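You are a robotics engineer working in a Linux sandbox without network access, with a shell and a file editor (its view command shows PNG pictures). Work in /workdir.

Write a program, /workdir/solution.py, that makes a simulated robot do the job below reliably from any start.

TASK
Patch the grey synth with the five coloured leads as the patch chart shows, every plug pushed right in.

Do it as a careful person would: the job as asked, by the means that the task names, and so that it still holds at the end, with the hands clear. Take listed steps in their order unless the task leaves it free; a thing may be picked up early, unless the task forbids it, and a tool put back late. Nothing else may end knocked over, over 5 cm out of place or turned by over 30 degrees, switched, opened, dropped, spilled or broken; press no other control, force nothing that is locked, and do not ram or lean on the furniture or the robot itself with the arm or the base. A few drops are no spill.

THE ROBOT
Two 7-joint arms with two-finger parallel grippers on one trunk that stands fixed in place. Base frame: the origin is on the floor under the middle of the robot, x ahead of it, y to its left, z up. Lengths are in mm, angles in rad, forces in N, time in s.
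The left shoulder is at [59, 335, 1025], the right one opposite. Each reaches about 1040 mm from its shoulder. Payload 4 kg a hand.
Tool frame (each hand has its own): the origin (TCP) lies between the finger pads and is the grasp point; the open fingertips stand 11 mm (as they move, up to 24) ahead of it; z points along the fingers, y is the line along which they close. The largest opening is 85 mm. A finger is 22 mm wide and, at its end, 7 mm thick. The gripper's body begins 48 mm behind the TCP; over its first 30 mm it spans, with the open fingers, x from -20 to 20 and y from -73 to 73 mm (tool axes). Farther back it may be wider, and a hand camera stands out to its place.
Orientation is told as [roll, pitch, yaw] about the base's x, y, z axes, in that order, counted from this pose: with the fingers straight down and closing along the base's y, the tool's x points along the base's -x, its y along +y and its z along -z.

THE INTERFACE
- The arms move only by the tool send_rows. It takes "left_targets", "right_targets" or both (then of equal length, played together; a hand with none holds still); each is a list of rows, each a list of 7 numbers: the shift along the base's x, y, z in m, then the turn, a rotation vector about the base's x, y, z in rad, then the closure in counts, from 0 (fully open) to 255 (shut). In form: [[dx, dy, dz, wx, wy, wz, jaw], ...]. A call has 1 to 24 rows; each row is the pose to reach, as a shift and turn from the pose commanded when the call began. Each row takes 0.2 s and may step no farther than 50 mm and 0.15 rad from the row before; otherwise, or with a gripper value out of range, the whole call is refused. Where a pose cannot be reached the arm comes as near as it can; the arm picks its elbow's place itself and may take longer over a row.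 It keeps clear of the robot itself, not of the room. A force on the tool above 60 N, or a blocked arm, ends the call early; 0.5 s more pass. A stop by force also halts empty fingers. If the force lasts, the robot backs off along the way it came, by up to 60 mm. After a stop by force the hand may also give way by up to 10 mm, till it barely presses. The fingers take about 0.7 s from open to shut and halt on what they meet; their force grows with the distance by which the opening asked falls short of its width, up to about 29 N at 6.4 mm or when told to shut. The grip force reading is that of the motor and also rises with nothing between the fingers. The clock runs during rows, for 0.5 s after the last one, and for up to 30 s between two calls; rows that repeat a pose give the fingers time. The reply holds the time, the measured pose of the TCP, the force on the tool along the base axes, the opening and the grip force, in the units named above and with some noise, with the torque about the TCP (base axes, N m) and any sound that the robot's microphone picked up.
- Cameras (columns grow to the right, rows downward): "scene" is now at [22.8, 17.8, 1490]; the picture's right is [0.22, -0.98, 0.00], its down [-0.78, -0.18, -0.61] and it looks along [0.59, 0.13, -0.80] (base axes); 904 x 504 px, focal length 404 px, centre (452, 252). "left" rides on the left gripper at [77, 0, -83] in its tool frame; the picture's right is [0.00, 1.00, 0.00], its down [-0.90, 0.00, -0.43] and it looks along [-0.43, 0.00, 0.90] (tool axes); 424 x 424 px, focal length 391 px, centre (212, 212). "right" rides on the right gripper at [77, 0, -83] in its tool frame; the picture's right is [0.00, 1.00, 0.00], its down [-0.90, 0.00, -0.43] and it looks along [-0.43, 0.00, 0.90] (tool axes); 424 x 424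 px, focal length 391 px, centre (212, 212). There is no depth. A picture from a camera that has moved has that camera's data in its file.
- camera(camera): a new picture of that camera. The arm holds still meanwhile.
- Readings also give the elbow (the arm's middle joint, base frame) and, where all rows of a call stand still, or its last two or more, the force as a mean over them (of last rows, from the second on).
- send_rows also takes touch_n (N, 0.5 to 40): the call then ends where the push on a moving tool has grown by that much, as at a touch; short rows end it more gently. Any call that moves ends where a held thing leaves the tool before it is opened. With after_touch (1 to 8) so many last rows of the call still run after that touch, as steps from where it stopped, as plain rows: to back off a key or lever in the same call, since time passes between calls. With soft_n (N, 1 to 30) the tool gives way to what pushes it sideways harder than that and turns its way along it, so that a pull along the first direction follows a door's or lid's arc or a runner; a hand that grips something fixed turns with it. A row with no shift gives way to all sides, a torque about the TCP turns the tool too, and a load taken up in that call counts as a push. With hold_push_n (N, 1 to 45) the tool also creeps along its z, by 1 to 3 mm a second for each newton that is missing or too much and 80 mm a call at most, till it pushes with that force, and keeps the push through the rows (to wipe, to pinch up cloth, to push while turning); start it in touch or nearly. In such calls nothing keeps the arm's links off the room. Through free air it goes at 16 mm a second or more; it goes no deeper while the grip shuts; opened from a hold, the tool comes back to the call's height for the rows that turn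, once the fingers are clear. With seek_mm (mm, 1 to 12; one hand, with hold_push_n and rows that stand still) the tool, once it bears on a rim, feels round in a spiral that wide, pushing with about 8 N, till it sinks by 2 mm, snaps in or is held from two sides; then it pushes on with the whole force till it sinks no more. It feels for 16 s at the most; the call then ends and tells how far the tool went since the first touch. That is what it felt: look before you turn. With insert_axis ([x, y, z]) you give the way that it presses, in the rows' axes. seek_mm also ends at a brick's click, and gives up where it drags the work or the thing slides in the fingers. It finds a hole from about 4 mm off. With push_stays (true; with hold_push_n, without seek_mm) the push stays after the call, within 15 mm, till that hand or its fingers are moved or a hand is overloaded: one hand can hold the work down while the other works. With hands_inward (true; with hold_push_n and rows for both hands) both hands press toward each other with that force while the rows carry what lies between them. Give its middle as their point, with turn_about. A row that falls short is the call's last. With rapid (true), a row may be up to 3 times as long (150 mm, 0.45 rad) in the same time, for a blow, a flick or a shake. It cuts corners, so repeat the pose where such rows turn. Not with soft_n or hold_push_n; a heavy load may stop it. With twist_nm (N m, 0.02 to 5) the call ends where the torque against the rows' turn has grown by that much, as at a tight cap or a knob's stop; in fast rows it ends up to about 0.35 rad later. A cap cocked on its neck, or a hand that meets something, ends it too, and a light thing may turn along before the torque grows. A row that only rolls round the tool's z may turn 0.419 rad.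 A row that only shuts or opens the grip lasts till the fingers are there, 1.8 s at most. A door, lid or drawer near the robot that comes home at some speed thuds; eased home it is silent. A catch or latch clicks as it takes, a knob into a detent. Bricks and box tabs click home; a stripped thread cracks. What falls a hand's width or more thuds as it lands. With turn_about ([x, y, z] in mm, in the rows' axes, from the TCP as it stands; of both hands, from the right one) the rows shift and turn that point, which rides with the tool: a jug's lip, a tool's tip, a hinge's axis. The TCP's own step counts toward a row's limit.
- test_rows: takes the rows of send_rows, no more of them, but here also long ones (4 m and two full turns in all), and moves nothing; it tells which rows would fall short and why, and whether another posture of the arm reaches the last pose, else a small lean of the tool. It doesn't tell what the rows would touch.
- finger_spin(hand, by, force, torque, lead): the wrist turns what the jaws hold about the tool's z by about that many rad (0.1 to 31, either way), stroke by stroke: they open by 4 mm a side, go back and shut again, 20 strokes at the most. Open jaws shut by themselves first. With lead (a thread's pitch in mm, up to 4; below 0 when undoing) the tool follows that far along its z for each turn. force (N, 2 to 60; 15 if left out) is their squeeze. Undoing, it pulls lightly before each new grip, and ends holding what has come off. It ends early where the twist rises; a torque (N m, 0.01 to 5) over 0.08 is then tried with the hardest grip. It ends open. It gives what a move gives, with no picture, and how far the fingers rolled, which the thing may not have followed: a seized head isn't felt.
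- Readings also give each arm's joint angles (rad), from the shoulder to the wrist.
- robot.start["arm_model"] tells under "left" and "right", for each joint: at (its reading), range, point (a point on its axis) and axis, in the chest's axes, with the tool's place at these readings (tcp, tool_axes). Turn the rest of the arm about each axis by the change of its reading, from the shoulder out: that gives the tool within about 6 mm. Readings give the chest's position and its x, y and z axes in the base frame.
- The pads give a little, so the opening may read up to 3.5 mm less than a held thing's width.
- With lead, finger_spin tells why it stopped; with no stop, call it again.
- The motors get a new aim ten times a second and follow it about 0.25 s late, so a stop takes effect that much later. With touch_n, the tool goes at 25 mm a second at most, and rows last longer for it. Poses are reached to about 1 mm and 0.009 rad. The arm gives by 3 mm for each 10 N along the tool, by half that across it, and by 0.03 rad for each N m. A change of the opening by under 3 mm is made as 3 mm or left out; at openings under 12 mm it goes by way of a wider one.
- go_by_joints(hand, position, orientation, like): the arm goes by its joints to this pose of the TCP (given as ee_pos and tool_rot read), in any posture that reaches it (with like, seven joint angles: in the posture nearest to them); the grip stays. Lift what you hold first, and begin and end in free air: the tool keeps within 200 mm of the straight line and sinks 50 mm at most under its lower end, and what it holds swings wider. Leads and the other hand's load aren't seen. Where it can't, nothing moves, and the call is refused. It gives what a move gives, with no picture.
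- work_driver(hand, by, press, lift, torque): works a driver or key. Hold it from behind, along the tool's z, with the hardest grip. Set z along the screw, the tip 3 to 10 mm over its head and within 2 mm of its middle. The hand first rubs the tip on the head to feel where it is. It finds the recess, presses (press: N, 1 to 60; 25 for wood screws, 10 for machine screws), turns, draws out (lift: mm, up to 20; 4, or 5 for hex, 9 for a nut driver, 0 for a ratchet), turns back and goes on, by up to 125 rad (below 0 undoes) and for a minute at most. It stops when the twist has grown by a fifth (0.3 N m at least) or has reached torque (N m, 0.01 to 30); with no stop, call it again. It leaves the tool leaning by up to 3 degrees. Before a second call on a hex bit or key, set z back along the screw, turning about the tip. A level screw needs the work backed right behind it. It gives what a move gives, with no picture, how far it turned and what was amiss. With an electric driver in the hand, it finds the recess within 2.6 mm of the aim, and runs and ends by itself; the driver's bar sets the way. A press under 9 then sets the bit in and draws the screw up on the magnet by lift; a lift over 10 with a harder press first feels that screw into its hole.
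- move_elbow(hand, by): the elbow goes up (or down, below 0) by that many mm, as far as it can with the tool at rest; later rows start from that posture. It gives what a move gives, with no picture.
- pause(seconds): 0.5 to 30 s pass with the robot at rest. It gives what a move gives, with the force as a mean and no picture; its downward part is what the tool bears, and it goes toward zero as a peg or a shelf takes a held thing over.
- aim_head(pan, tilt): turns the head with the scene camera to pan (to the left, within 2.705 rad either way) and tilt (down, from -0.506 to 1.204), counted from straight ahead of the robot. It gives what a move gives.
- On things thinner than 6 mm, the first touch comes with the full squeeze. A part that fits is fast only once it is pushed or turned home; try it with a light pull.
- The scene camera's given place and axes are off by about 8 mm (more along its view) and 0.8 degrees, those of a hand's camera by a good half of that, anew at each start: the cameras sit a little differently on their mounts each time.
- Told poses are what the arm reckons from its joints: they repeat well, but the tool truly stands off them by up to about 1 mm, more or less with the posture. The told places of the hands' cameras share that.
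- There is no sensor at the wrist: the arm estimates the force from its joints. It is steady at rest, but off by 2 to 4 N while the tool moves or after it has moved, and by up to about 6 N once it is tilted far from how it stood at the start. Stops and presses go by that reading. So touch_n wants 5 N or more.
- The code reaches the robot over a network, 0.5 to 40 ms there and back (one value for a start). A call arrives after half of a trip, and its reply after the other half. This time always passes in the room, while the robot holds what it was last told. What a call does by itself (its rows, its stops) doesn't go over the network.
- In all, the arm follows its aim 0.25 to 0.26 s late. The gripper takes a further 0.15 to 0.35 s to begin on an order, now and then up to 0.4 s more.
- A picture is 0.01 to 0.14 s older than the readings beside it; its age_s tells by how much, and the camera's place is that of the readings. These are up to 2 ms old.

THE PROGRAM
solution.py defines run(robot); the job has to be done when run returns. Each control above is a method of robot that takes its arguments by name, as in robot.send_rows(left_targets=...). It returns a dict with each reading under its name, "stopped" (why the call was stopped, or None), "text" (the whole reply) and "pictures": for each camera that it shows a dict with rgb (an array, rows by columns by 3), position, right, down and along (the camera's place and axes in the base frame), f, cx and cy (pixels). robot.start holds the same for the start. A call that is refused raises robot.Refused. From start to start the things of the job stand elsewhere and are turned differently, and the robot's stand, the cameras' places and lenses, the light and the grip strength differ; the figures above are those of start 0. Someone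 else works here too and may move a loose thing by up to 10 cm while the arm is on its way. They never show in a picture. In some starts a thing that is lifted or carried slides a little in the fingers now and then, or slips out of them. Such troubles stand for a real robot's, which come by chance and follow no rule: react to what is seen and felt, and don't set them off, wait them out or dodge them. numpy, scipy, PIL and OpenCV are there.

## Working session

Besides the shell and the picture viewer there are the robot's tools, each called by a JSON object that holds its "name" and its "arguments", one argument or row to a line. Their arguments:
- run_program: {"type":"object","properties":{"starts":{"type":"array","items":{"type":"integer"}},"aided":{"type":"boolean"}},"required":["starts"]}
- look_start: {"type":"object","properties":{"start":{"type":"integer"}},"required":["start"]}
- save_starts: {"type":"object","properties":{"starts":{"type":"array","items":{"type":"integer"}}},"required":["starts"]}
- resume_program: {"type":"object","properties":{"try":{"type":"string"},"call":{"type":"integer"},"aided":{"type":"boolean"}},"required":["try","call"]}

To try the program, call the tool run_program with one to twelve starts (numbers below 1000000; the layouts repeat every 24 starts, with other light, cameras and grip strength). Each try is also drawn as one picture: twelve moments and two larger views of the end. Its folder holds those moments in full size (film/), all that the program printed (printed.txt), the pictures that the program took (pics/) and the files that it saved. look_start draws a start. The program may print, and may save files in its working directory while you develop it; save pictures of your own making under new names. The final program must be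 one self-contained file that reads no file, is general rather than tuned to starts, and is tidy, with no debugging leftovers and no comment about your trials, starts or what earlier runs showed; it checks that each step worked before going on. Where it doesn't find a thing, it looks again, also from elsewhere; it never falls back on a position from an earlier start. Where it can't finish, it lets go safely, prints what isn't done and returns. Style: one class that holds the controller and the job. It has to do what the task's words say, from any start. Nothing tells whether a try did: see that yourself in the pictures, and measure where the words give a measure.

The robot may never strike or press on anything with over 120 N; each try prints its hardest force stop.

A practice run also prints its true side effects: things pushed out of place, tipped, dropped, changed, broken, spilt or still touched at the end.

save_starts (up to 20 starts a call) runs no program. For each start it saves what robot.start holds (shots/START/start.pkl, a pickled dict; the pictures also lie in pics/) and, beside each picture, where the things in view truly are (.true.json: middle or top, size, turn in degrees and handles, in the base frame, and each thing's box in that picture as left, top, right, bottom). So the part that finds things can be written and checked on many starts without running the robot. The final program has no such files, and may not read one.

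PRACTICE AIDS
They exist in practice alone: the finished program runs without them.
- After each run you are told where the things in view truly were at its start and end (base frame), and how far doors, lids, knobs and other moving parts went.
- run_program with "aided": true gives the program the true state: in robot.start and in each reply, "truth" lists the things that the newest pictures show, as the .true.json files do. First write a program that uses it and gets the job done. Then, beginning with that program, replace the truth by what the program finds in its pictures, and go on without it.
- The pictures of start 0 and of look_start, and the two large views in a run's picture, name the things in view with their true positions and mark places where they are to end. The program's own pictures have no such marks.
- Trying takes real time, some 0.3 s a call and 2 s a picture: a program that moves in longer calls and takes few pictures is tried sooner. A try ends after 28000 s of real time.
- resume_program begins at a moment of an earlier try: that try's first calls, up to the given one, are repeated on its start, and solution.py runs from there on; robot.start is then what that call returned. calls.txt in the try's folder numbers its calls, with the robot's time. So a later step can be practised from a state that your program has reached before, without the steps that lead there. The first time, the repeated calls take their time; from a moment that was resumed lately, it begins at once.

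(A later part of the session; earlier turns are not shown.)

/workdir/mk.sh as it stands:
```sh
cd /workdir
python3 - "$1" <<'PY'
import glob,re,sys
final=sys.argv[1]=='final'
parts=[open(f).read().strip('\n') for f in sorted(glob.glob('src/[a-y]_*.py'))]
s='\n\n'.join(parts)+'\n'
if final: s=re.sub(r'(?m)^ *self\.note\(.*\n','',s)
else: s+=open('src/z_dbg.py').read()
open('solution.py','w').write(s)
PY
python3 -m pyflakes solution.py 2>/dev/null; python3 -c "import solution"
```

View /workdir/v/end065.png

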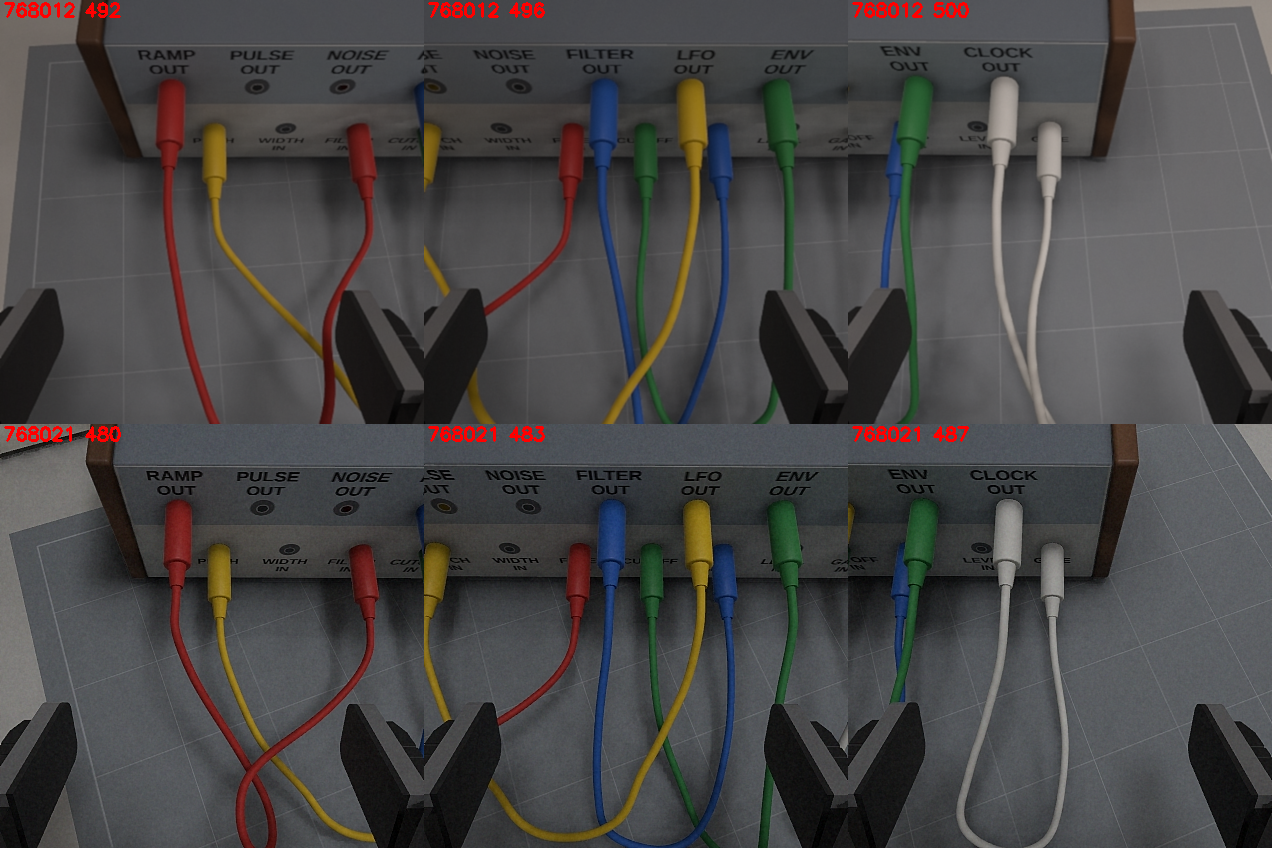

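{"name": "run_program", "arguments": {
  "starts": [792000,792001,792002,792003,792004,792005,792006,792007,792008,792009,792010,792011]
}}

```text
start 792000: the program ran to its end; ended at 901 s after 433 calls; force stops 0; side effects: none; picture: runs/066_start792000/film.png
truly, at the start (base frame, mm): green patch lead middle [605.0, 401.0, 733.0]; green plug middle [698.0, 408.0, 736.0], turned -99.0 degrees; green plug middle [692.0, 366.0, 736.0], turned -99.0 degrees; red patch lead middle [557.0, 261.0, 733.0]; red plug middle [629.0, 322.0, 736.0], turned -63.0 degrees; red plug middle [648.0, 284.0, 736.0], turned -63.0 degrees; white patch lead middle [522.0, 154.0, 733.0]; white plug middle [616.0, 149.0, 736.0], turned -105.0 degrees; white plug middle [605.0, 108.0, 736.0], turned -105.0 degrees; yellow patch lead middle [470.0, 30.0, 733.0]; yellow plug middle [562.0, 51.0, 736.0], turned -90.0 degrees; yellow plug middle [562.0, 9.0, 736.0], turned -90.0 degrees; blue patch lead middle [518.0, -38.0, 733.0]; blue plug middle [609.0, -63.0, 736.0], turned -119.0 degrees; blue plug middle [588.0, -99.0, 736.0], turned -119.0 degrees; model head middle [511.0, -256.0, 740.0], turned -60.0 degrees
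truly, at the end (base frame, mm): green patch lead middle [580.0, 25.0, 783.0]; green plug middle [668.0, 6.0, 802.0], turned 93.0 degrees; green plug middle [665.0, 63.0, 767.0], turned -87.0 degrees; red patch lead middle [576.0, 149.0, 789.0]; red plug middle [663.0, 101.0, 767.0], turned -87.0 degrees; red plug middle [659.0, 195.0, 802.0], turned 93.0 degrees; white patch lead middle [584.0, -49.0, 776.0]; white plug middle [670.0, -51.0, 767.0], turned -87.0 degrees; white plug middle [670.0, -32.0, 802.0], turned 93.0 degrees; yellow patch lead middle [578.0, 111.0, 781.0]; yellow plug middle [666.0, 44.0, 802.0], turned -87.0 degrees; yellow plug middle [660.0, 176.0, 767.0], turned 93.0 degrees; blue patch lead middle [577.0, 47.0, 771.0]; blue plug middle [667.0, 25.0, 767.0], turned 93.0 degrees; blue plug middle [664.0, 82.0, 802.0], turned -87.0 degrees; model hip block middle [515.0, -360.0, 742.0], turned -78.0 degrees

start 792001: the program ran to its end; ended at 933 s after 426 calls; force stops 0; side effects: none; picture: runs/066_start792001/film.png
truly, at the start (base frame, mm): green patch lead middle [603.0, 371.0, 733.0]; green plug middle [693.0, 398.0, 736.0], turned -85.0 degrees; green plug middle [696.0, 357.0, 736.0], turned -85.0 degrees; red patch lead middle [508.0, 251.0, 733.0]; red plug middle [602.0, 258.0, 736.0], turned -99.0 degrees; red plug middle [595.0, 217.0, 736.0], turned -99.0 degrees; white patch lead middle [515.0, 157.0, 733.0]; white plug middle [605.0, 129.0, 736.0], turned -120.0 degrees; white plug middle [584.0, 93.0, 736.0], turned -120.0 degrees; yellow patch lead middle [488.0, 26.0, 733.0]; yellow plug middle [579.0, 51.0, 736.0], turned -87.0 degrees; yellow plug middle [581.0, 9.0, 736.0],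 turned -87.0 degrees; blue patch lead middle [483.0, -102.0, 733.0]; blue plug middle [576.0, -87.0, 736.0], turned -94.0 degrees; blue plug middle [573.0, -129.0, 736.0], turned -94.0 degrees; model head middle [511.0, -255.0, 740.0], turned -60.0 degrees
truly, at the end (base frame, mm): green patch lead middle [574.0, 73.0, 783.0]; green plug middle [656.0, 37.0, 802.0], turned 81.0 degrees; green plug middle [666.0, 93.0, 767.0], turned -99.0 degrees; red patch lead middle [597.0, 196.0, 789.0]; red plug middle [672.0, 130.0, 767.0], turned -99.0 degrees; red plug middle [687.0, 224.0, 802.0], turned 81.0 degrees; white patch lead middle [563.0, 2.0, 776.0]; white plug middle [647.0, -20.0, 767.0], turned -99.0 degrees; white plug middle [650.0, -1.0, 802.0], turned 80.0 degrees; yellow patch lead middle [590.0, 148.0, 784.0]; yellow plug middle [662.0, 74.0, 802.0], turned 81.0 degrees; yellow plug middle [684.0, 205.0, 767.0], turned -99.0 degrees; blue patch lead middle [579.0, 104.0, 765.0]; blue plug middle [669.0, 112.0, 802.0], turned -99.0 degrees; blue plug middle [659.0, 55.0, 767.0], turned -99.0 degrees; model hip block middle [515.0, -360.0, 742.0], turned -78.0 degrees

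start 792002: the program ran to its end; ended at 879 s after 422 calls; force stops 0; side effects: none; picture: runs/066_start792002/film.png
truly, at the start (base frame, mm): green patch lead middle [613.0, 293.0, 733.0]; green plug middle [703.0, 320.0, 736.0], turned -86.0 degrees; green plug middle [706.0, 278.0, 736.0], turned -86.0 degrees; red patch lead middle [463.0, 220.0, 733.0]; red plug middle [557.0, 223.0, 736.0], turned -101.0 degrees; red plug middle [549.0, 182.0, 736.0], turned -101.0 degrees; white patch lead middle [490.0, 142.0, 733.0]; white plug middle [583.0, 137.0, 736.0], turned -106.0 degrees; white plug middle [572.0, 96.0, 736.0], turned -106.0 degrees; yellow patch lead middle [488.0, 61.0, 733.0]; yellow plug middle [581.0, 46.0, 736.0], turned -112.0 degrees; yellow plug middle [565.0, 7.0, 736.0], turned -112.0 degrees; blue patch lead middle [504.0, -106.0, 733.0]; blue plug middle [590.0, -67.0, 736.0], turned -79.0 degrees; blue plug middle [598.0, -109.0, 736.0], turned -79.0 degrees; model head middle [511.0, -255.0, 740.0], turned -60.0 degrees
truly, at the end (base frame, mm): green patch lead middle [607.0, -2.0, 762.0]; green plug middle [683.0, 49.0, 767.0], turned -76.0 degrees; green plug middle [697.0, -6.0, 802.0], turned -76.0 degrees; red patch lead middle [576.0, 108.0, 777.0]; red plug middle [650.0, 178.0, 802.0], turned -76.0 degrees; red plug middle [674.0, 86.0, 767.0], turned -76.0 degrees; white patch lead middle [624.0, -68.0, 764.0]; white plug middle [706.0, -43.0, 802.0], turned -76.0 degrees; white plug middle [711.0, -62.0, 767.0], turned -76.0 degrees; yellow patch lead middle [591.0, 69.0, 773.0]; yellow plug middle [688.0, 30.0, 802.0], turned 104.0 degrees; yellow plug middle [655.0, 159.0, 767.0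], turned -76.0 degrees; blue patch lead middle [600.0, 26.0, 762.0]; blue plug middle [678.0, 67.0, 802.0], turned -76.0 degrees; blue plug middle [692.0, 12.0, 767.0], turned -76.0 degrees; model hip block middle [515.0, -360.0, 742.0], turned -78.0 degrees

start 792003: the program ran to its end; ended at 920 s after 436 calls; force stops 0; side effects: none; picture: runs/066_start792003/film.png
truly, at the start (base frame, mm): green patch lead middle [431.0, 274.0, 733.0]; green plug middle [506.0, 327.0, 736.0], turned -65.0 degrees; green plug middle [524.0, 294.0, 736.0], turned -69.0 degrees; red patch lead middle [457.0, 208.0, 733.0]; red plug middle [548.0, 228.0, 736.0], turned -87.0 degrees; red plug middle [548.0, 186.0, 736.0], turned -93.0 degrees; white patch lead middle [460.0, 137.0, 733.0]; white plug middle [552.0, 156.0, 736.0], turned -91.0 degrees; white plug middle [551.0, 114.0, 736.0], turned -91.0 degrees; yellow patch lead middle [434.0, 46.0, 733.0]; yellow plug middle [525.0, 71.0, 736.0], turned -88.0 degrees; yellow plug middle [527.0, 29.0, 736.0], turned -88.0 degrees; blue patch lead middle [436.0, -50.0, 733.0]; blue plug middle [524.0, -17.0, 736.0], turned -83.0 degrees; blue plug middle [530.0, -59.0, 736.0], turned -83.0 degrees; lamp arm middle [558.0, -238.0, 759.0], turned -100.0 degrees
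truly, at the end (base frame, mm): green patch lead middle [517.0, 81.0, 783.0]; green plug middle [599.0, 44.0, 802.0], turned 81.0 degrees; green plug middle [608.0, 100.0, 767.0], turned -99.0 degrees; red patch lead middle [536.0, 198.0, 766.0]; red plug middle [628.0, 232.0, 802.0], turned -99.0 degrees; red plug middle [613.0, 138.0, 767.0], turned -99.0 degrees; white patch lead middle [506.0, 7.0, 775.0]; white plug middle [590.0, -12.0, 767.0], turned -99.0 degrees; white plug middle [593.0, 6.0, 802.0], turned 80.0 degrees; yellow patch lead middle [532.0, 156.0, 766.0]; yellow plug middle [625.0, 213.0, 767.0], turned -99.0 degrees; yellow plug middle [605.0, 82.0, 802.0], turned -99.0 degrees; blue patch lead middle [523.0, 112.0, 761.0]; blue plug middle [611.0, 119.0, 802.0], turned -99.0 degrees; blue plug middle [602.0, 63.0, 767.0], turned -99.0 degrees; model hip block middle [465.0, -360.0, 742.0], turned -78.0 degrees

start 792004: the program ran to its end; ended at 947 s after 431 calls; force stops 0; side effects: none; picture: runs/066_start792004/film.png
truly, at the start (base frame, mm): green patch lead middle [448.0, 282.0, 733.0]; green plug middle [538.0, 311.0, 736.0], turned -85.0 degrees; green plug middle [541.0, 269.0, 736.0], turned -85.0 degrees; red patch lead middle [410.0, 223.0, 733.0]; red plug middle [504.0, 231.0, 736.0], turned -98.0 degrees; red plug middle [498.0, 190.0, 736.0], turned -98.0 degrees; white patch lead middle [412.0, 153.0, 733.0]; white plug middle [505.0, 150.0, 736.0], turned -104.0 degrees; white plug middle [495.0, 110.0, 736.0], turned -104.0 degrees; yellow patch lead middle [571.0, -113.0, 733.0]; yellow plug middle [653.0, -67.0, 736.0], turned -74.0 degrees; yellow plug middle [665.0, -108.0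, 736.0], turned -74.0 degrees; blue patch lead middle [454.0, -96.0, 733.0]; blue plug middle [545.0, -72.0, 736.0], turned -89.0 degrees; blue plug middle [546.0, -114.0, 736.0], turned -89.0 degrees; model head middle [461.0, -255.0, 740.0], turned -60.0 degrees
truly, at the end (base frame, mm): green patch lead middle [572.0, 98.0, 765.0]; green plug middle [661.0, 122.0, 767.0], turned -94.0 degrees; green plug middle [657.0, 65.0, 802.0], turned -94.0 degrees; red patch lead middle [583.0, 218.0, 789.0]; red plug middle [664.0, 160.0, 767.0], turned -94.0 degrees; red plug middle [670.0, 255.0, 802.0], turned 86.0 degrees; white patch lead middle [568.0, 29.0, 765.0]; white plug middle [654.0, 27.0, 802.0], turned -94.0 degrees; white plug middle [653.0, 8.0, 767.0], turned -94.0 degrees; yellow patch lead middle [580.0, 179.0, 780.0]; yellow plug middle [660.0, 103.0, 802.0], turned -94.0 degrees; yellow plug middle [669.0, 236.0, 767.0], turned 86.0 degrees; blue patch lead middle [574.0, 124.0, 764.0]; blue plug middle [662.0, 141.0, 802.0], turned -94.0 degrees; blue plug middle [658.0, 84.0, 767.0], turned -94.0 degrees; model hip block middle [465.0, -360.0, 742.0], turned -78.0 degrees

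start 792005: the program ran to its end; ended at 885 s after 404 calls; force stops 0; side effects: none; picture: runs/066_start792005/film.png
truly, at the start (base frame, mm): green patch lead middle [474.0, 345.0, 733.0]; green plug middle [567.0, 353.0, 736.0], turned -98.0 degrees; green plug middle [561.0, 311.0, 736.0], turned -98.0 degrees; red patch lead middle [533.0, 206.0, 733.0]; red plug middle [624.0, 228.0, 736.0], turned -86.0 degrees; red plug middle [626.0, 192.0, 736.0], turned -90.0 degrees; white patch lead middle [515.0, 143.0, 733.0]; white plug middle [608.0, 129.0, 736.0], turned -108.0 degrees; white plug middle [593.0, 92.0, 736.0], turned -112.0 degrees; yellow patch lead middle [501.0, 26.0, 733.0]; yellow plug middle [594.0, 40.0, 736.0], turned -94.0 degrees; yellow plug middle [591.0, -2.0, 736.0], turned -94.0 degrees; blue patch lead middle [583.0, -127.0, 733.0]; blue plug middle [672.0, -96.0, 736.0], turned -84.0 degrees; blue plug middle [676.0, -138.0, 736.0], turned -84.0 degrees; model head middle [511.0, -255.0, 740.0], turned -60.0 degrees
truly, at the end (base frame, mm): green patch lead middle [612.0, 124.0, 773.0]; green plug middle [695.0, 80.0, 802.0], turned -100.0 degrees; green plug middle [705.0, 136.0, 767.0], turned 80.0 degrees; red patch lead middle [635.0, 235.0, 766.0]; red plug middle [728.0, 267.0, 802.0], turned -100.0 degrees; red plug middle [712.0, 173.0, 767.0], turned -100.0 degrees; white patch lead middle [602.0, 46.0, 766.0]; white plug middle [685.0, 24.0, 767.0], turned -100.0 degrees; white plug middle [689.0, 42.0, 802.0], turned -100.0 degrees; yellow patch lead middle [631.0, 189.0, 766.0]; yellow plug middle [725.0, 248.0, 767.0], turned -100.0 degrees; yellow plug middle [702.0, 117.0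, 802.0], turned -100.0 degrees; blue patch lead middle [622.0, 152.0, 779.0]; blue plug middle [699.0, 99.0, 767.0], turned -100.0 degrees; blue plug middle [708.0, 155.0, 802.0], turned 80.0 degrees; model hip block middle [515.0, -360.0, 742.0], turned -78.0 degrees

start 792006: the program ran to its end; ended at 1104 s after 536 calls; force stops 0; side effects: none; picture: runs/066_start792006/film.png
truly, at the start (base frame, mm): green patch lead middle [517.0, 470.0, 733.0]; green plug middle [606.0, 439.0, 736.0], turned -122.0 degrees; green plug middle [583.0, 403.0, 736.0], turned -122.0 degrees; red patch lead middle [460.0, 318.0, 733.0]; red plug middle [553.0, 306.0, 736.0], turned -111.0 degrees; red plug middle [538.0, 266.0, 736.0], turned -111.0 degrees; white patch lead middle [462.0, 134.0, 733.0]; white plug middle [545.0, 176.0, 736.0], turned -76.0 degrees; white plug middle [556.0, 135.0, 736.0], turned -76.0 degrees; yellow patch lead middle [440.0, 48.0, 733.0]; yellow plug middle [527.0, 86.0, 736.0], turned -79.0 degrees; yellow plug middle [534.0, 45.0, 736.0], turned -79.0 degrees; blue patch lead middle [556.0, -84.0, 733.0]; blue plug middle [649.0, -71.0, 736.0], turned -95.0 degrees; blue plug middle [645.0, -112.0, 736.0], turned -95.0 degrees; black piano key middle [477.0, -646.0, 744.0], turned -93.0 degrees
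truly, at the end (base frame, mm): green patch lead middle [517.0, 94.0, 762.0]; green plug middle [604.0, 119.0, 767.0], turned -94.0 degrees; green plug middle [600.0, 62.0, 802.0], turned -94.0 degrees; red patch lead middle [524.0, 212.0, 767.0]; red plug middle [614.0, 252.0, 802.0], turned -94.0 degrees; red plug middle [607.0, 157.0, 767.0], turned -94.0 degrees; white patch lead middle [511.0, 17.0, 774.0]; white plug middle [596.0, 5.0, 767.0], turned -94.0 degrees; white plug middle [598.0, 24.0, 802.0], turned 86.0 degrees; yellow patch lead middle [524.0, 167.0, 768.0]; yellow plug middle [612.0, 233.0, 767.0], turned -94.0 degrees; yellow plug middle [603.0, 100.0, 802.0], turned -94.0 degrees; blue patch lead middle [518.0, 116.0, 763.0]; blue plug middle [602.0, 81.0, 767.0], turned 86.0 degrees; blue plug middle [606.0, 138.0, 802.0], turned -94.0 degrees; model hip block middle [465.0, -310.0, 742.0], turned -78.0 degrees
The hand was held up on its way.
The hand was held up on its way.
The hand was held up on its way.

start 792007: the program ran to its end; ended at 965 s after 461 calls; force stops 0; side effects: none; picture: runs/066_start792007/film.png
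truly, at the start (base frame, mm): green patch lead middle [603.0, 352.0, 733.0]; green plug middle [690.0, 387.0, 736.0], turned -81.0 degrees; green plug middle [697.0, 345.0, 736.0], turned -81.0 degrees; red patch lead middle [501.0, 248.0, 733.0]; red plug middle [595.0, 249.0, 736.0], turned -102.0 degrees; red plug middle [586.0, 208.0, 736.0], turned -102.0 degrees; white patch lead middle [502.0, 134.0, 733.0]; white plug middle [595.0, 126.0, 736.0], turned -107.0 degrees; white plug middle [583.0, 86.0, 736.0], turned -107.0 degrees; yellow patch lead middle [454.0, 39.0, 733.0]; yellow plug middle [548.0, 44.0, 736.0], turned -100.0 degrees; yellow plug middle [541.0, 2.0, 736.0], turned -100.0 degrees; blue patch lead middle [595.0, -146.0, 733.0]; blue plug middle [666.0, -84.0, 736.0], turned -62.0 degrees; blue plug middle [685.0, -122.0, 736.0], turned -62.0 degrees; model head middle [511.0, -255.0, 740.0], turned -60.0 degrees
truly, at the end (base frame, mm): green patch lead middle [560.0, 96.0, 765.0]; green plug middle [647.0, 124.0, 767.0], turned -91.0 degrees; green plug middle [646.0, 67.0, 802.0], turned -91.0 degrees; red patch lead middle [564.0, 218.0, 788.0]; red plug middle [648.0, 162.0, 767.0], turned -91.0 degrees; red plug middle [650.0, 257.0, 802.0], turned 89.0 degrees; white patch lead middle [559.0, 27.0, 765.0]; white plug middle [645.0, 29.0, 802.0], turned -91.0 degrees; white plug middle [645.0, 10.0, 767.0], turned -91.0 degrees; yellow patch lead middle [564.0, 168.0, 783.0]; yellow plug middle [647.0, 105.0, 802.0], turned 89.0 degrees; yellow plug middle [649.0, 238.0, 767.0], turned -91.0 degrees; blue patch lead middle [560.0, 123.0, 765.0]; blue plug middle [648.0, 143.0, 802.0], turned -91.0 degrees; blue plug middle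 [646.0, 86.0, 767.0], turned -91.0 degrees; model hip block middle [515.0, -360.0, 742.0], turned -78.0 degrees

start 792008: the program ran to its end; ended at 959 s after 446 calls; force stops 0; side effects: none; picture: runs/066_start792008/film.png
truly, at the start (base frame, mm): green patch lead middle [596.0, 414.0, 733.0]; green plug middle [687.0, 392.0, 736.0], turned -116.0 degrees; green plug middle [668.0, 354.0, 736.0], turned -116.0 degrees; red patch lead middle [494.0, 269.0, 733.0]; red plug middle [585.0, 295.0, 736.0], turned -87.0 degrees; red plug middle [585.0, 253.0, 736.0], turned -84.0 degrees; white patch lead middle [461.0, 183.0, 733.0]; white plug middle [551.0, 188.0, 736.0], turned -95.0 degrees; white plug middle [553.0, 174.0, 736.0], turned -87.0 degrees; yellow patch lead middle [509.0, 97.0, 736.0]; yellow plug middle [593.0, 111.0, 737.0], turned 108.0 degrees; yellow plug middle [602.0, 85.0, 736.0], turned 77.0 degrees; blue patch lead middle [517.0, 24.0, 733.0]; blue plug middle [616.0, 3.0, 736.0], turned -110.0 degrees; blue plug middle [586.0, -26.0, 736.0], turned -106.0 degrees; model head middle [511.0, -205.0, 740.0], turned -60.0 degrees
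truly, at the end (base frame, mm): green patch lead middle [596.0, 132.0, 784.0]; green plug middle [674.0, 90.0, 802.0], turned 77.0 degrees; green plug middle [687.0, 145.0, 767.0], turned -103.0 degrees; red patch lead middle [626.0, 253.0, 789.0]; red plug middle [696.0, 182.0, 767.0], turned -103.0 degrees; red plug middle [717.0, 275.0, 802.0], turned 77.0 degrees; white patch lead middle [581.0, 68.0, 765.0]; white plug middle [666.0, 53.0, 802.0], turned -103.0 degrees; white plug middle [662.0, 34.0, 767.0], turned -103.0 degrees; yellow patch lead middle [616.0, 214.0, 778.0]; yellow plug middle [713.0, 256.0, 767.0], turned -103.0 degrees; yellow plug middle [683.0, 127.0, 802.0], turned 77.0 degrees; blue patch lead middle [599.0, 156.0, 770.0]; blue plug middle [679.0, 108.0, 767.0], turned 77.0 degrees; blue plug middle [691.0, 164.0, 802.0], turned -103.0 degrees; model hip block middle [515.0, -310.0, 742.0], turned -78.0 degrees

start 792009: the program ran to its end; ended at 948 s after 434 calls; force stops 0; side effects: none; picture: runs/066_start792009/film.png
truly, at the start (base frame, mm): green patch lead middle [464.0, 277.0, 733.0]; green plug middle [545.0, 324.0, 736.0], turned -73.0 degrees; green plug middle [557.0, 284.0, 736.0], turned -73.0 degrees; red patch lead middle [458.0, 194.0, 734.0]; red plug middle [541.0, 240.0, 736.0], turned -74.0 degrees; red plug middle [551.0, 200.0, 736.0], turned -75.0 degrees; white patch lead middle [472.0, 137.0, 734.0]; white plug middle [566.0, 131.0, 736.0], turned -102.0 degrees; white plug middle [553.0, 92.0, 736.0], turned -104.0 degrees; yellow patch lead middle [475.0, 40.0, 733.0]; yellow plug middle [569.0, 41.0, 736.0], turned -102.0 degrees; yellow plug middle [560.0, 0.0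, 736.0], turned -102.0 degrees; blue patch lead middle [474.0, -95.0, 733.0]; blue plug middle [567.0, -81.0, 736.0], turned -95.0 degrees; blue plug middle [563.0, -123.0, 736.0], turned -95.0 degrees; model head middle [511.0, -256.0, 740.0], turned -60.0 degrees
truly, at the end (base frame, mm): green patch lead middle [577.0, 71.0, 766.0]; green plug middle [668.0, 85.0, 767.0], turned -100.0 degrees; green plug middle [658.0, 29.0, 802.0], turned -100.0 degrees; red patch lead middle [603.0, 189.0, 790.0]; red plug middle [675.0, 122.0, 767.0], turned -101.0 degrees; red plug middle [692.0, 215.0, 802.0], turned 80.0 degrees; white patch lead middle [564.0, -5.0, 777.0]; white plug middle [648.0, -27.0, 767.0], turned -101.0 degrees; white plug middle [651.0, -9.0, 802.0], turned 79.0 degrees; yellow patch lead middle [594.0, 141.0, 784.0]; yellow plug middle [665.0, 66.0, 802.0], turned 79.0 degrees; yellow plug middle [689.0, 197.0, 767.0], turned -100.0 degrees; blue patch lead middle [579.0, 91.0, 770.0]; blue plug middle [661.0, 47.0, 767.0], turned 79.0 degrees; blue plug middle [672.0, 103.0, 802.0], turned -100.0 degrees; model hip block middle [515.0, -360.0, 742.0], turned -78.0 degrees

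start 792010: the program ran to its end; ended at 930 s after 430 calls; force stops 0; side effects: none; picture: runs/066_start792010/film.png
truly, at the start (base frame, mm): green patch lead middle [577.0, 432.0, 733.0]; green plug middle [644.0, 498.0, 736.0], turned -58.0 degrees; green plug middle [666.0, 462.0, 736.0], turned -58.0 degrees; red patch lead middle [422.0, 302.0, 733.0]; red plug middle [512.0, 330.0, 736.0], turned -86.0 degrees; red plug middle [515.0, 288.0, 736.0], turned -86.0 degrees; white patch lead middle [452.0, 242.0, 733.0]; white plug middle [546.0, 247.0, 736.0], turned -99.0 degrees; white plug middle [539.0, 206.0, 736.0], turned -99.0 degrees; yellow patch lead middle [426.0, 108.0, 733.0]; yellow plug middle [512.0, 145.0, 736.0], turned -80.0 degrees; yellow plug middle [520.0, 104.0, 736.0], turned -80.0 degrees; blue patch lead middle [557.0, -6.0, 733.0]; blue plug middle [651.0, -13.0, 736.0], turned -108.0 degrees; blue plug middle [638.0, -53.0, 736.0], turned -108.0 degrees; model head middle [461.0, -155.0, 740.0], turned -60.0 degrees
truly, at the end (base frame, mm): green patch lead middle [584.0, 104.0, 782.0]; green plug middle [673.0, 112.0, 802.0], turned 110.0 degrees; green plug middle [654.0, 165.0, 767.0], turned -70.0 degrees; red patch lead middle [545.0, 223.0, 789.0]; red plug middle [641.0, 201.0, 767.0], turned -71.0 degrees; red plug middle [610.0, 291.0, 802.0], turned 109.0 degrees; white patch lead middle [606.0, 42.0, 764.0]; white plug middle [686.0, 76.0, 802.0], turned -71.0 degrees; white plug middle [693.0, 58.0, 767.0], turned -70.0 degrees; yellow patch lead middle [557.0, 186.0, 781.0]; yellow plug middle [661.0, 148.0, 802.0], turned -70.0 degrees; yellow plug middle [616.0, 273.0,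 767.0], turned 110.0 degrees; blue patch lead middle [573.0, 132.0, 765.0]; blue plug middle [648.0, 183.0, 802.0], turned -70.0 degrees; blue plug middle [667.0, 130.0, 767.0], turned -70.0 degrees; model hip block middle [465.0, -260.0, 742.0], turned -78.0 degrees

start 792011: the program ran to its end; ended at 935 s after 443 calls; force stops 0; side effects: none; picture: runs/066_start792011/film.png
truly, at the start (base frame, mm): green patch lead middle [415.0, 434.0, 733.0]; green plug middle [508.0, 421.0, 736.0], turned -110.0 degrees; green plug middle [493.0, 382.0, 736.0], turned -110.0 degrees; red patch lead middle [567.0, 458.0, 733.0]; red plug middle [661.0, 448.0, 736.0], turned -109.0 degrees; red plug middle [647.0, 408.0, 736.0], turned -109.0 degrees; white patch lead middle [430.0, 222.0, 733.0]; white plug middle [521.0, 245.0, 736.0], turned -89.0 degrees; white plug middle [522.0, 203.0, 736.0], turned -89.0 degrees; yellow patch lead middle [405.0, 116.0, 733.0]; yellow plug middle [497.0, 139.0, 736.0], turned -89.0 degrees; yellow plug middle [498.0, 97.0, 736.0], turned -89.0 degrees; blue patch lead middle [466.0, -39.0, 733.0]; blue plug middle [544.0, 14.0, 736.0], turned -69.0 degrees; blue plug middle [559.0, -25.0, 736.0], turned -69.0 degrees; model head middle [461.0, -156.0, 740.0], turned -60.0 degrees
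truly, at the end (base frame, mm): green patch lead middle [519.0, 158.0, 765.0]; green plug middle [611.0, 179.0, 767.0], turned -99.0 degrees; green plug middle [602.0, 122.0, 802.0], turned -99.0 degrees; red patch lead middle [541.0, 281.0, 790.0]; red plug middle [617.0, 216.0, 767.0], turned -99.0 degrees; red plug middle [631.0, 310.0, 802.0], turned 81.0 degrees; white patch lead middle [511.0, 94.0, 764.0]; white plug middle [597.0, 85.0, 802.0], turned -99.0 degrees; white plug middle [594.0, 66.0, 767.0], turned -98.0 degrees; yellow patch lead middle [535.0, 230.0, 767.0]; yellow plug middle [628.0, 291.0, 767.0], turned -99.0 degrees; yellow plug middle [608.0, 160.0, 802.0], turned -99.0 degrees; blue patch lead middle [528.0, 193.0, 780.0]; blue plug middle [605.0, 141.0, 767.0], turned -99.0 degrees; blue plug middle [614.0, 198.0, 802.0], turned 81.0 degrees; model hip block middle [465.0, -260.0, 742.0], turned -78.0 degrees
```

```bash
cd /workdir && python3 - <<'EOF'
import cv2,numpy as np,glob,json
fs=sorted(glob.glob('runs/066_start792006/pics/*_left.png'))
print(len(fs))
ims=[]
for f in fs[7:]:
    im=cv2.resize(cv2.imread(f),(170,170),interpolation=cv2.INTER_AREA); cv2.putText(im,f[-12:-9],(3,14),0,0.5,(0,0,255),1); ims.append(im)
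while len(ims)%11: ims.append(np.zeros_like(ims[0]))
cv2.imwrite('v/all792006.png',np.vstack([np.hstack(ims[i:i+11]) for i in range(0,len(ims),11)]))
EOF
```

```text
76
```

View /workdir/v/all792006.png

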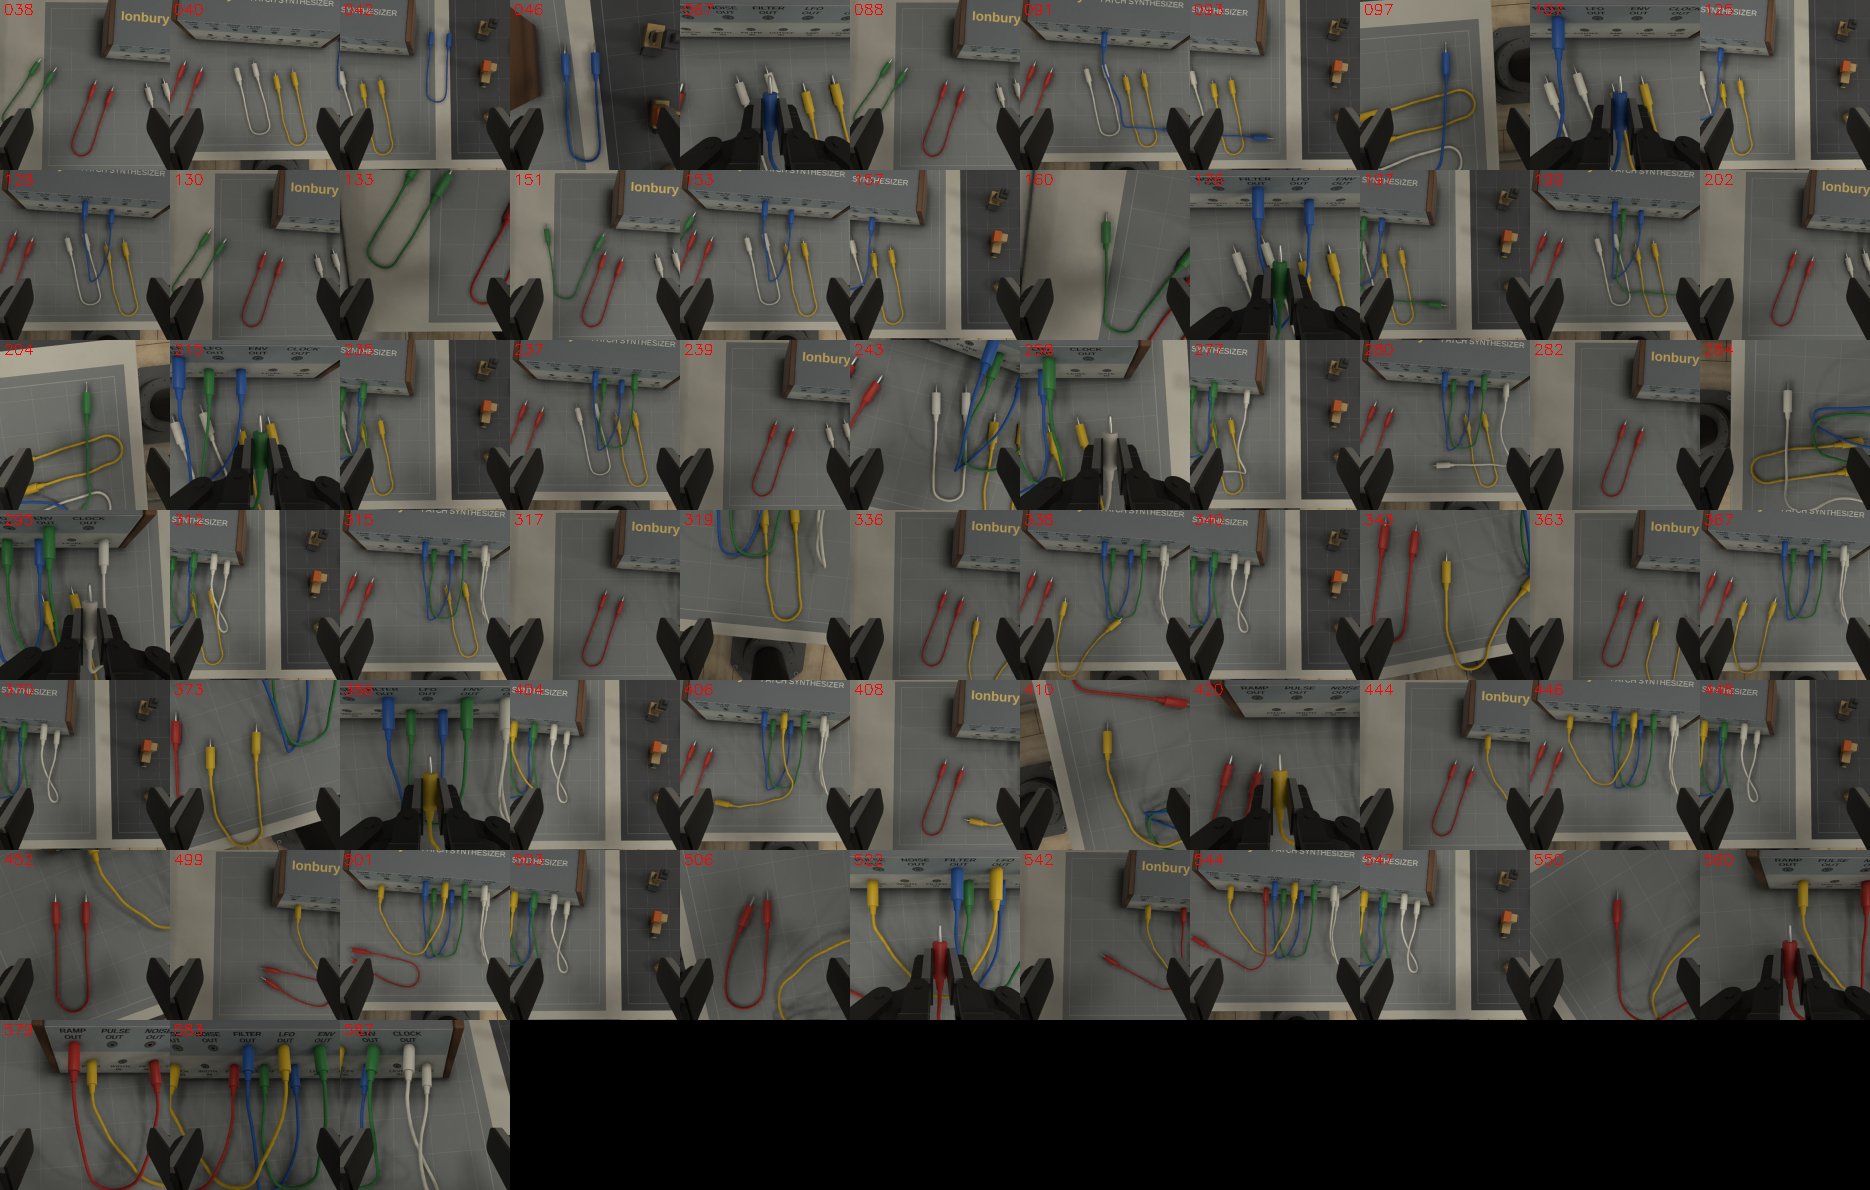

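```bash
cd /workdir && awk '$1>=296 && $1<=465 {printf "%s %s %s; ", $1,$2,substr($4,1,4)}' runs/066_start792006/calls.txt; sh mk.sh
```

```text
296 627.5 came; 297 634.4 go_b; 298 636.1 send; 299 636.2 came; 300 638.1 send; 301 640.4 send; 302 641.4 send; 303 642.3 send; 304 644.0 send; 305 645.4 send; 306 646.3 send; 307 650.0 send; 308 661.2 send; 309 665.6 send; 310 668.2 send; 311 672.7 send; 312 674.1 send; 313 675.6 send; 314 677.5 send; 315 678.4 send; 316 680.5 send; 317 682.7 send; 318 682.7 came; 319 687.1 go_b; 320 688.6 send; 321 688.6 came; 322 691.6 go_b; 323 693.1 send; 324 693.1 came; 325 697.5 go_b; 326 699.3 send; 327 699.3 came; 328 701.3 send; 329 703.6 send; 330 705.3 send; 331 706.7 send; 332 707.6 send; 333 711.4 send; 334 722.5 send; 335 727.2 send; 336 730.1 send; 337 735.1 send; 338 741.4 send; 339 741.5 came; 340 743.9 send; 341 746.0 send; 342 747.5 send; 343 748.4 send; 344 750.4 send; 345 751.9 send; 346 755.8 send; 347 757.2 send; 348 761.1 send; 349 762.4 send; 350 766.4 send; 351 767.5 send; 352 769.1 send; 353 770.1 send; 354 771.6 send; 355 774.0 send; 356 774.0 came; 357 776.4 send; 358 776.4 came; 359 778.9 send; 360 778.9 came; 361 783.6 send; 362 783.6 came; 363 785.6 send; 364 787.9 send; 365 788.9 send; 366 789.8 send; 367 791.5 send; 368 793.1 send; 369 794.0 send; 370 798.1 send; 371 803.1 send; 372 803.1 came; 373 804.3 go_b; 374 805.6 go_b; 375 807.9 send; 376 811.3 send; 377 812.9 send; 378 814.8 send; 379 816.3 send; 380 817.5 send; 381 818.4 send; 382 819.4 send; 383 821.3 send; 384 822.8 send; 385 826.8 send; 386 828.1 send; 387 832.0 send; 388 833.3 send; 389 834.7 send; 390 836.8 send; 391 837.8 send; 392 839.7 send; 393 842.5 go_b; 394 844.5 send; 395 844.5 came; 396 847.0 send; 397 847.1 came; 398 849.4 send; 399 849.5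 came; 400 857.1 go_b; 401 858.9 send; 402 858.9 came; 403 860.9 send; 404 863.2 send; 405 864.2 send; 406 865.1 send; 407 866.8 send; 408 868.2 send; 409 869.1 send; 410 873.0 send; 411 884.4 send; 412 885.2 go_b; 413 886.9 send; 414 887.8 go_b; 415 888.8 go_b; 416 890.5 send; 417 891.4 go_b; 418 892.4 go_b; 419 893.6 send; 420 894.6 go_b; 421 895.5 go_b; 422 896.6 go_b; 423 897.5 go_b; 424 899.4 go_b; 425 900.4 go_b; 426 901.4 go_b; 427 903.0 send; 428 904.1 go_b; 429 905.0 go_b; 430 905.9 go_b; 431 907.2 send; 432 908.1 send; 433 909.1 go_b; 434 910.2 go_b; 435 911.0 send; 436 911.9 go_b; 437 912.9 go_b; 438 913.6 send; 439 914.6 go_b; 440 915.5 go_b; 441 916.5 go_b; 442 917.4 go_b; 443 918.1 send; 444 919.1 go_b; 445 920.0 go_b; 446 929.1 go_b; 447 930.6 send; 448 930.7 came; 449 933.1 send; 450 933.2 came; 451 935.6 send; 452 935.6 came; 453 938.9 go_b; 454 940.7 send; 455 940.7 came; 456 942.7 send; 457 945.0 send; 458 946.0 send; 459 946.9 send; 460 948.6 send; 461 950.0 send; 462 950.9 send; 463 954.6 send; 464 965.0 send; 465 966.5 send; 
```

{"name": "run_program", "arguments": {
  "starts": [792006]
}}

```text
start 792006: the program ran to its end; ended at 1089 s after 527 calls; force stops 0; side effects: none; picture: runs/067_start792006/film.png
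truly, at the start (base frame, mm): green patch lead middle [517.0, 470.0, 733.0]; green plug middle [606.0, 439.0, 736.0], turned -122.0 degrees; green plug middle [583.0, 403.0, 736.0], turned -122.0 degrees; red patch lead middle [460.0, 318.0, 733.0]; red plug middle [553.0, 306.0, 736.0], turned -111.0 degrees; red plug middle [538.0, 266.0, 736.0], turned -111.0 degrees; white patch lead middle [462.0, 134.0, 733.0]; white plug middle [545.0, 176.0, 736.0], turned -76.0 degrees; white plug middle [556.0, 135.0, 736.0], turned -76.0 degrees; yellow patch lead middle [440.0, 48.0, 733.0]; yellow plug middle [527.0, 86.0, 736.0], turned -79.0 degrees; yellow plug middle [534.0, 45.0, 736.0], turned -79.0 degrees; blue patch lead middle [556.0, -84.0, 733.0]; blue plug middle [649.0, -71.0, 736.0], turned -95.0 degrees; blue plug middle [645.0, -112.0, 736.0], turned -95.0 degrees; black piano key middle [477.0, -646.0, 744.0], turned -93.0 degrees
truly, at the end (base frame, mm): green patch lead middle [516.0, 95.0, 765.0]; green plug middle [604.0, 119.0, 767.0], turned -94.0 degrees; green plug middle [600.0, 62.0, 802.0], turned -94.0 degrees; red patch lead middle [527.0, 216.0, 790.0]; red plug middle [607.0, 157.0, 767.0], turned -94.0 degrees; red plug middle [614.0, 252.0, 802.0], turned 86.0 degrees; white patch lead middle [511.0, 18.0, 775.0]; white plug middle [596.0, 5.0, 767.0], turned -94.0 degrees; white plug middle [598.0, 24.0, 802.0], turned 86.0 degrees; yellow patch lead middle [524.0, 171.0, 770.0]; yellow plug middle [612.0, 233.0, 767.0], turned -94.0 degrees; yellow plug middle [603.0, 100.0, 802.0], turned -94.0 degrees; blue patch lead middle [517.0, 114.0, 764.0]; blue plug middle [602.0, 81.0, 767.0], turned 86.0 degrees; blue plug middle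 [606.0, 138.0, 802.0], turned -94.0 degrees; model hip block middle [465.0, -310.0, 742.0], turned -78.0 degrees
filled 10 time 1088.9 attempts 17
```

```bash
cd /workdir && cp final_065.py solution.py; sh un.sh 067; grep -E "==|panel|tow |pinch" runs/067_start792006/log.txt | cut -c1-200; cat src/z_dbg.py
```

```text
## runs/067_start792006 probes 10
[109] == green lay
[278] == yellow lay
[320] == yellow lay
[341] == yellow lay
[527] end 1088.9 real 1995 elbow -123 10
[26] panel [617.92 125.81  -0.07] [-5.07  3.8   2.06 -0.    0.01  0.  ] wall 528 edge 344 {'red': (0, 9), 'yellow': (4, 7), 'green': (5, 10), 'blue': (3, 11), 'white': (6, 13)}
[33] == blue 3 (239, -46, -2) room 38 landing [199. 105. 360.]
[73] == blue 11 (164, 188, -90) room 31 landing None
[109] == green lay
[112] pinch at (-292, 92, -26) (-302, 113, -26) 0.0
[120] tow 2.8 [-302.  113.] [-302.  113.] [-307.  122.] [-221.  185.]
[133] == green 10 (-303, 78, 8) room 100 landing [204. 105. 360.]
[174] == green 5 (173, 188, -87) room 39 landing None
[207] == white 13 (-43, 75, 19) room 34 landing [-70. 105. 360.]
[245] == white 6 (-27, 188, 91) room 42 landing None
[278] == yellow lay
[280] pinch at (120, 189, 16) (112, 162, 16) 0.0
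[288] tow 2.8 [112. 162.] [112. 162.] [119. 169.] [292. 137.]
[300] == yellow 7 (240, 69, 30) room 15 landing [ 90. 105. 360.]
[310] == yellow 7 (240, 69, 30) room 15 landing [ 90. 105. 360.]
[320] == yellow lay
[322] pinch at (201, 167, 58) (182, 157, 64) 0.0
[329] tow 2.5 [182. 157.] [182. 157.] [191. 161.] [242. 102.]
[341] == yellow lay
[343] pinch at (247, 118, 40) (258, 131, 40) 0.0
[351] tow 2.8 [258. 131.] [258. 131.] [265. 139.] [198. 221.]
[363] == yellow 7 (243, 97, 13) room 100 landing [ 90. 105. 360.]
[373] == yellow 7 (158, 169, 45) room 20 landing [ 90. 105. 360.]
[411] == yellow 4 (72, 188, -97) room 39 landing None
[445] == red 9 (-172, 77, -15) room 34 landing [-223.  105.  360.]
[485] == red 0 (-181, 189, 94) room 100 landing None


import pickle as _pk, time as _tm, traceback as _tb
np.set_printoptions(precision=2, suppress=True, linewidth=220, legacy='1.25')
class _Robot:
    def __init__(s, r): s.r = r; s.start = r.start; s.Refused = r.Refused; s.n = 0; s.log = open('log.txt', 'w'); s.rec = []; s.truth = {}; s.state = None; s.t0 = _tm.time()
    def __getattr__(s, k):
        f = getattr(s.r, k)
        def g(**kw):
            r = f(**kw); s.n += 1
            if k == 'move_elbow': print('   [%d] elbow' % s.n, s.state and s.state['left_elbow'], r['left_elbow'], np.subtract(r['left_ee_pos'], s.state['left_ee_pos']) if s.state else '', r['text'][:0], file=s.log, flush=True)
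            if k == 'go_by_joints':
                d = np.array(r['left_joint angles']) - kw['like']
                if np.abs(d).max() > 0.15: print('   [%d] JOINTS OFF' % s.n, np.array(kw['like']), d, file=s.log, flush=True)
            extra = [l[:130] for l in r['text'].split('\n') if l != 'heard: snap' and any(w in l for w in ('heard', 'leant', 'short', 'block', 'left the', 'slid', 'could not'))]
            if extra or r.get('stopped'): print('   [%d]' % s.n, (r.get('stopped') or '')[:110], extra, file=s.log, flush=True)
            if 'left_ee_pos' in r: s.state = {a: b for a, b in r.items() if a not in ('pictures', 'truth')}
            if k == 'camera':
                s.truth = r.get('truth') or []
                s.rec.append(dict(n=s.n, cam=kw['camera'], pic={a: b for a, b in r['pictures'][kw['camera']].items() if a != 'rgb'}, truth=s.truth, state=s.state))
            return r
        return g
class _Dbg(Patcher):
    def note(s, *a, quiet=False): quiet or print('[%d]' % s.robot.n, *a, file=s.robot.log, flush=True)
    def uv(s, p): return (*s.local([*p[:2], 0])[:2].round().astype(int).tolist(), round(np.degrees(nearest_turn(p[2] - s.panel[2], 0))))
    def next_step(s):
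        s.note('loose', ' '.join(c[0].upper() + str(s.uv(p.pose)) for c in COLOURS for p in s.loose_plugs(c)))
        col = {'red': (255, 0, 0), 'green': (0, 255, 0), 'blue': (60, 60, 255), 'yellow': (255, 255, 0), 'white': (255, 255, 255), 'foreign': (90, 0, 90)}
        V = sum(s.map.layers[k][..., None] * np.array(col[k]) for k in col) + (s.map.slant < 99)[..., None] * 40
        cv2.imwrite('map%03d.png' % s.robot.n, np.clip(V, 0, 255).astype(np.uint8).transpose(1, 0, 2)[::-1, ::-1, ::-1])
        t = _tm.process_time(); r = Patcher.next_step(s); s.note('plan cost time', round(_tm.process_time() - t, 1)); return r
    def look(s, camera='left'):
        v = Patcher.look(s, camera); s.robot.rec[-1].update(panel=s.panel, mount=s.mount, filled=dict(s.filled), jaw=s.jaw, wall=s.wall, edge=s.edge)
        if s.jaw == SHUT and 0:
            p, R = s.tool()
            for t in s.robot.truth:
                if t['name'].endswith('plug') and np.linalg.norm(t['centre'] - p) < 35: s.note('   true in hand', R.T @ (t['centre'] - p), t['yaw'], t['tilt'])
        return v
    def send(s, rows, **k):
        a, A = s.tool(); want = s.foresee(s.posture(), [(a + 1000 * np.array(r[:3]), Rotation.from_rotvec(r[3:6]).as_matrix() @ A) for r in rows])[-1, 0] if len(rows) > 4 and 'turn_about' not in k else None
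        Patcher.send(s, rows, **k)
        if want is not None and not s.state['stopped'] and np.abs(s.posture()[0] - want).max() > 0.3: s.note('   MISPREDICTED', want, s.posture()[0])
    def swing(s, *a):
        r = Patcher.swing(s, *a); s.note('swing', r, s.state['time_s'], a[1], s.posture()[0], s.pose(), s.state['left_elbow'], quiet=s.robot.n > 4); return r
    def travel(s, *a, **k):
        ok = Patcher.travel(s, *a, **k)
        if not ok and (s.state['stopped'] or k.get('rest', 1)): s.note('   NOT ARRIVED', np.array(a[-1]), s.pose(k.get('point', TCP)), np.array(s.state['left_joint angles']), s.state['left_elbow'])
        s.elbow = max(getattr(s, 'elbow', -999), s.state['left_elbow'][1] - s.wall) if s.chart is not None else -999
        return ok
def run(robot):
    r = _Robot(robot); p = _Dbg(r)
    try: p.run()
    except Exception: _tb.print_exc(file=r.log); print('EXC')
    p.note('end', p.state['time_s'], 'real', round(_tm.time() - r.t0), 'elbow', round(getattr(p, 'elbow', 0)), len(p.filled)); print('filled', len(p.filled), 'time', p.state['time_s'], 'attempts', len(p.attempts))
    _pk.dump(r.rec, open('rec.pkl', 'wb'))
```

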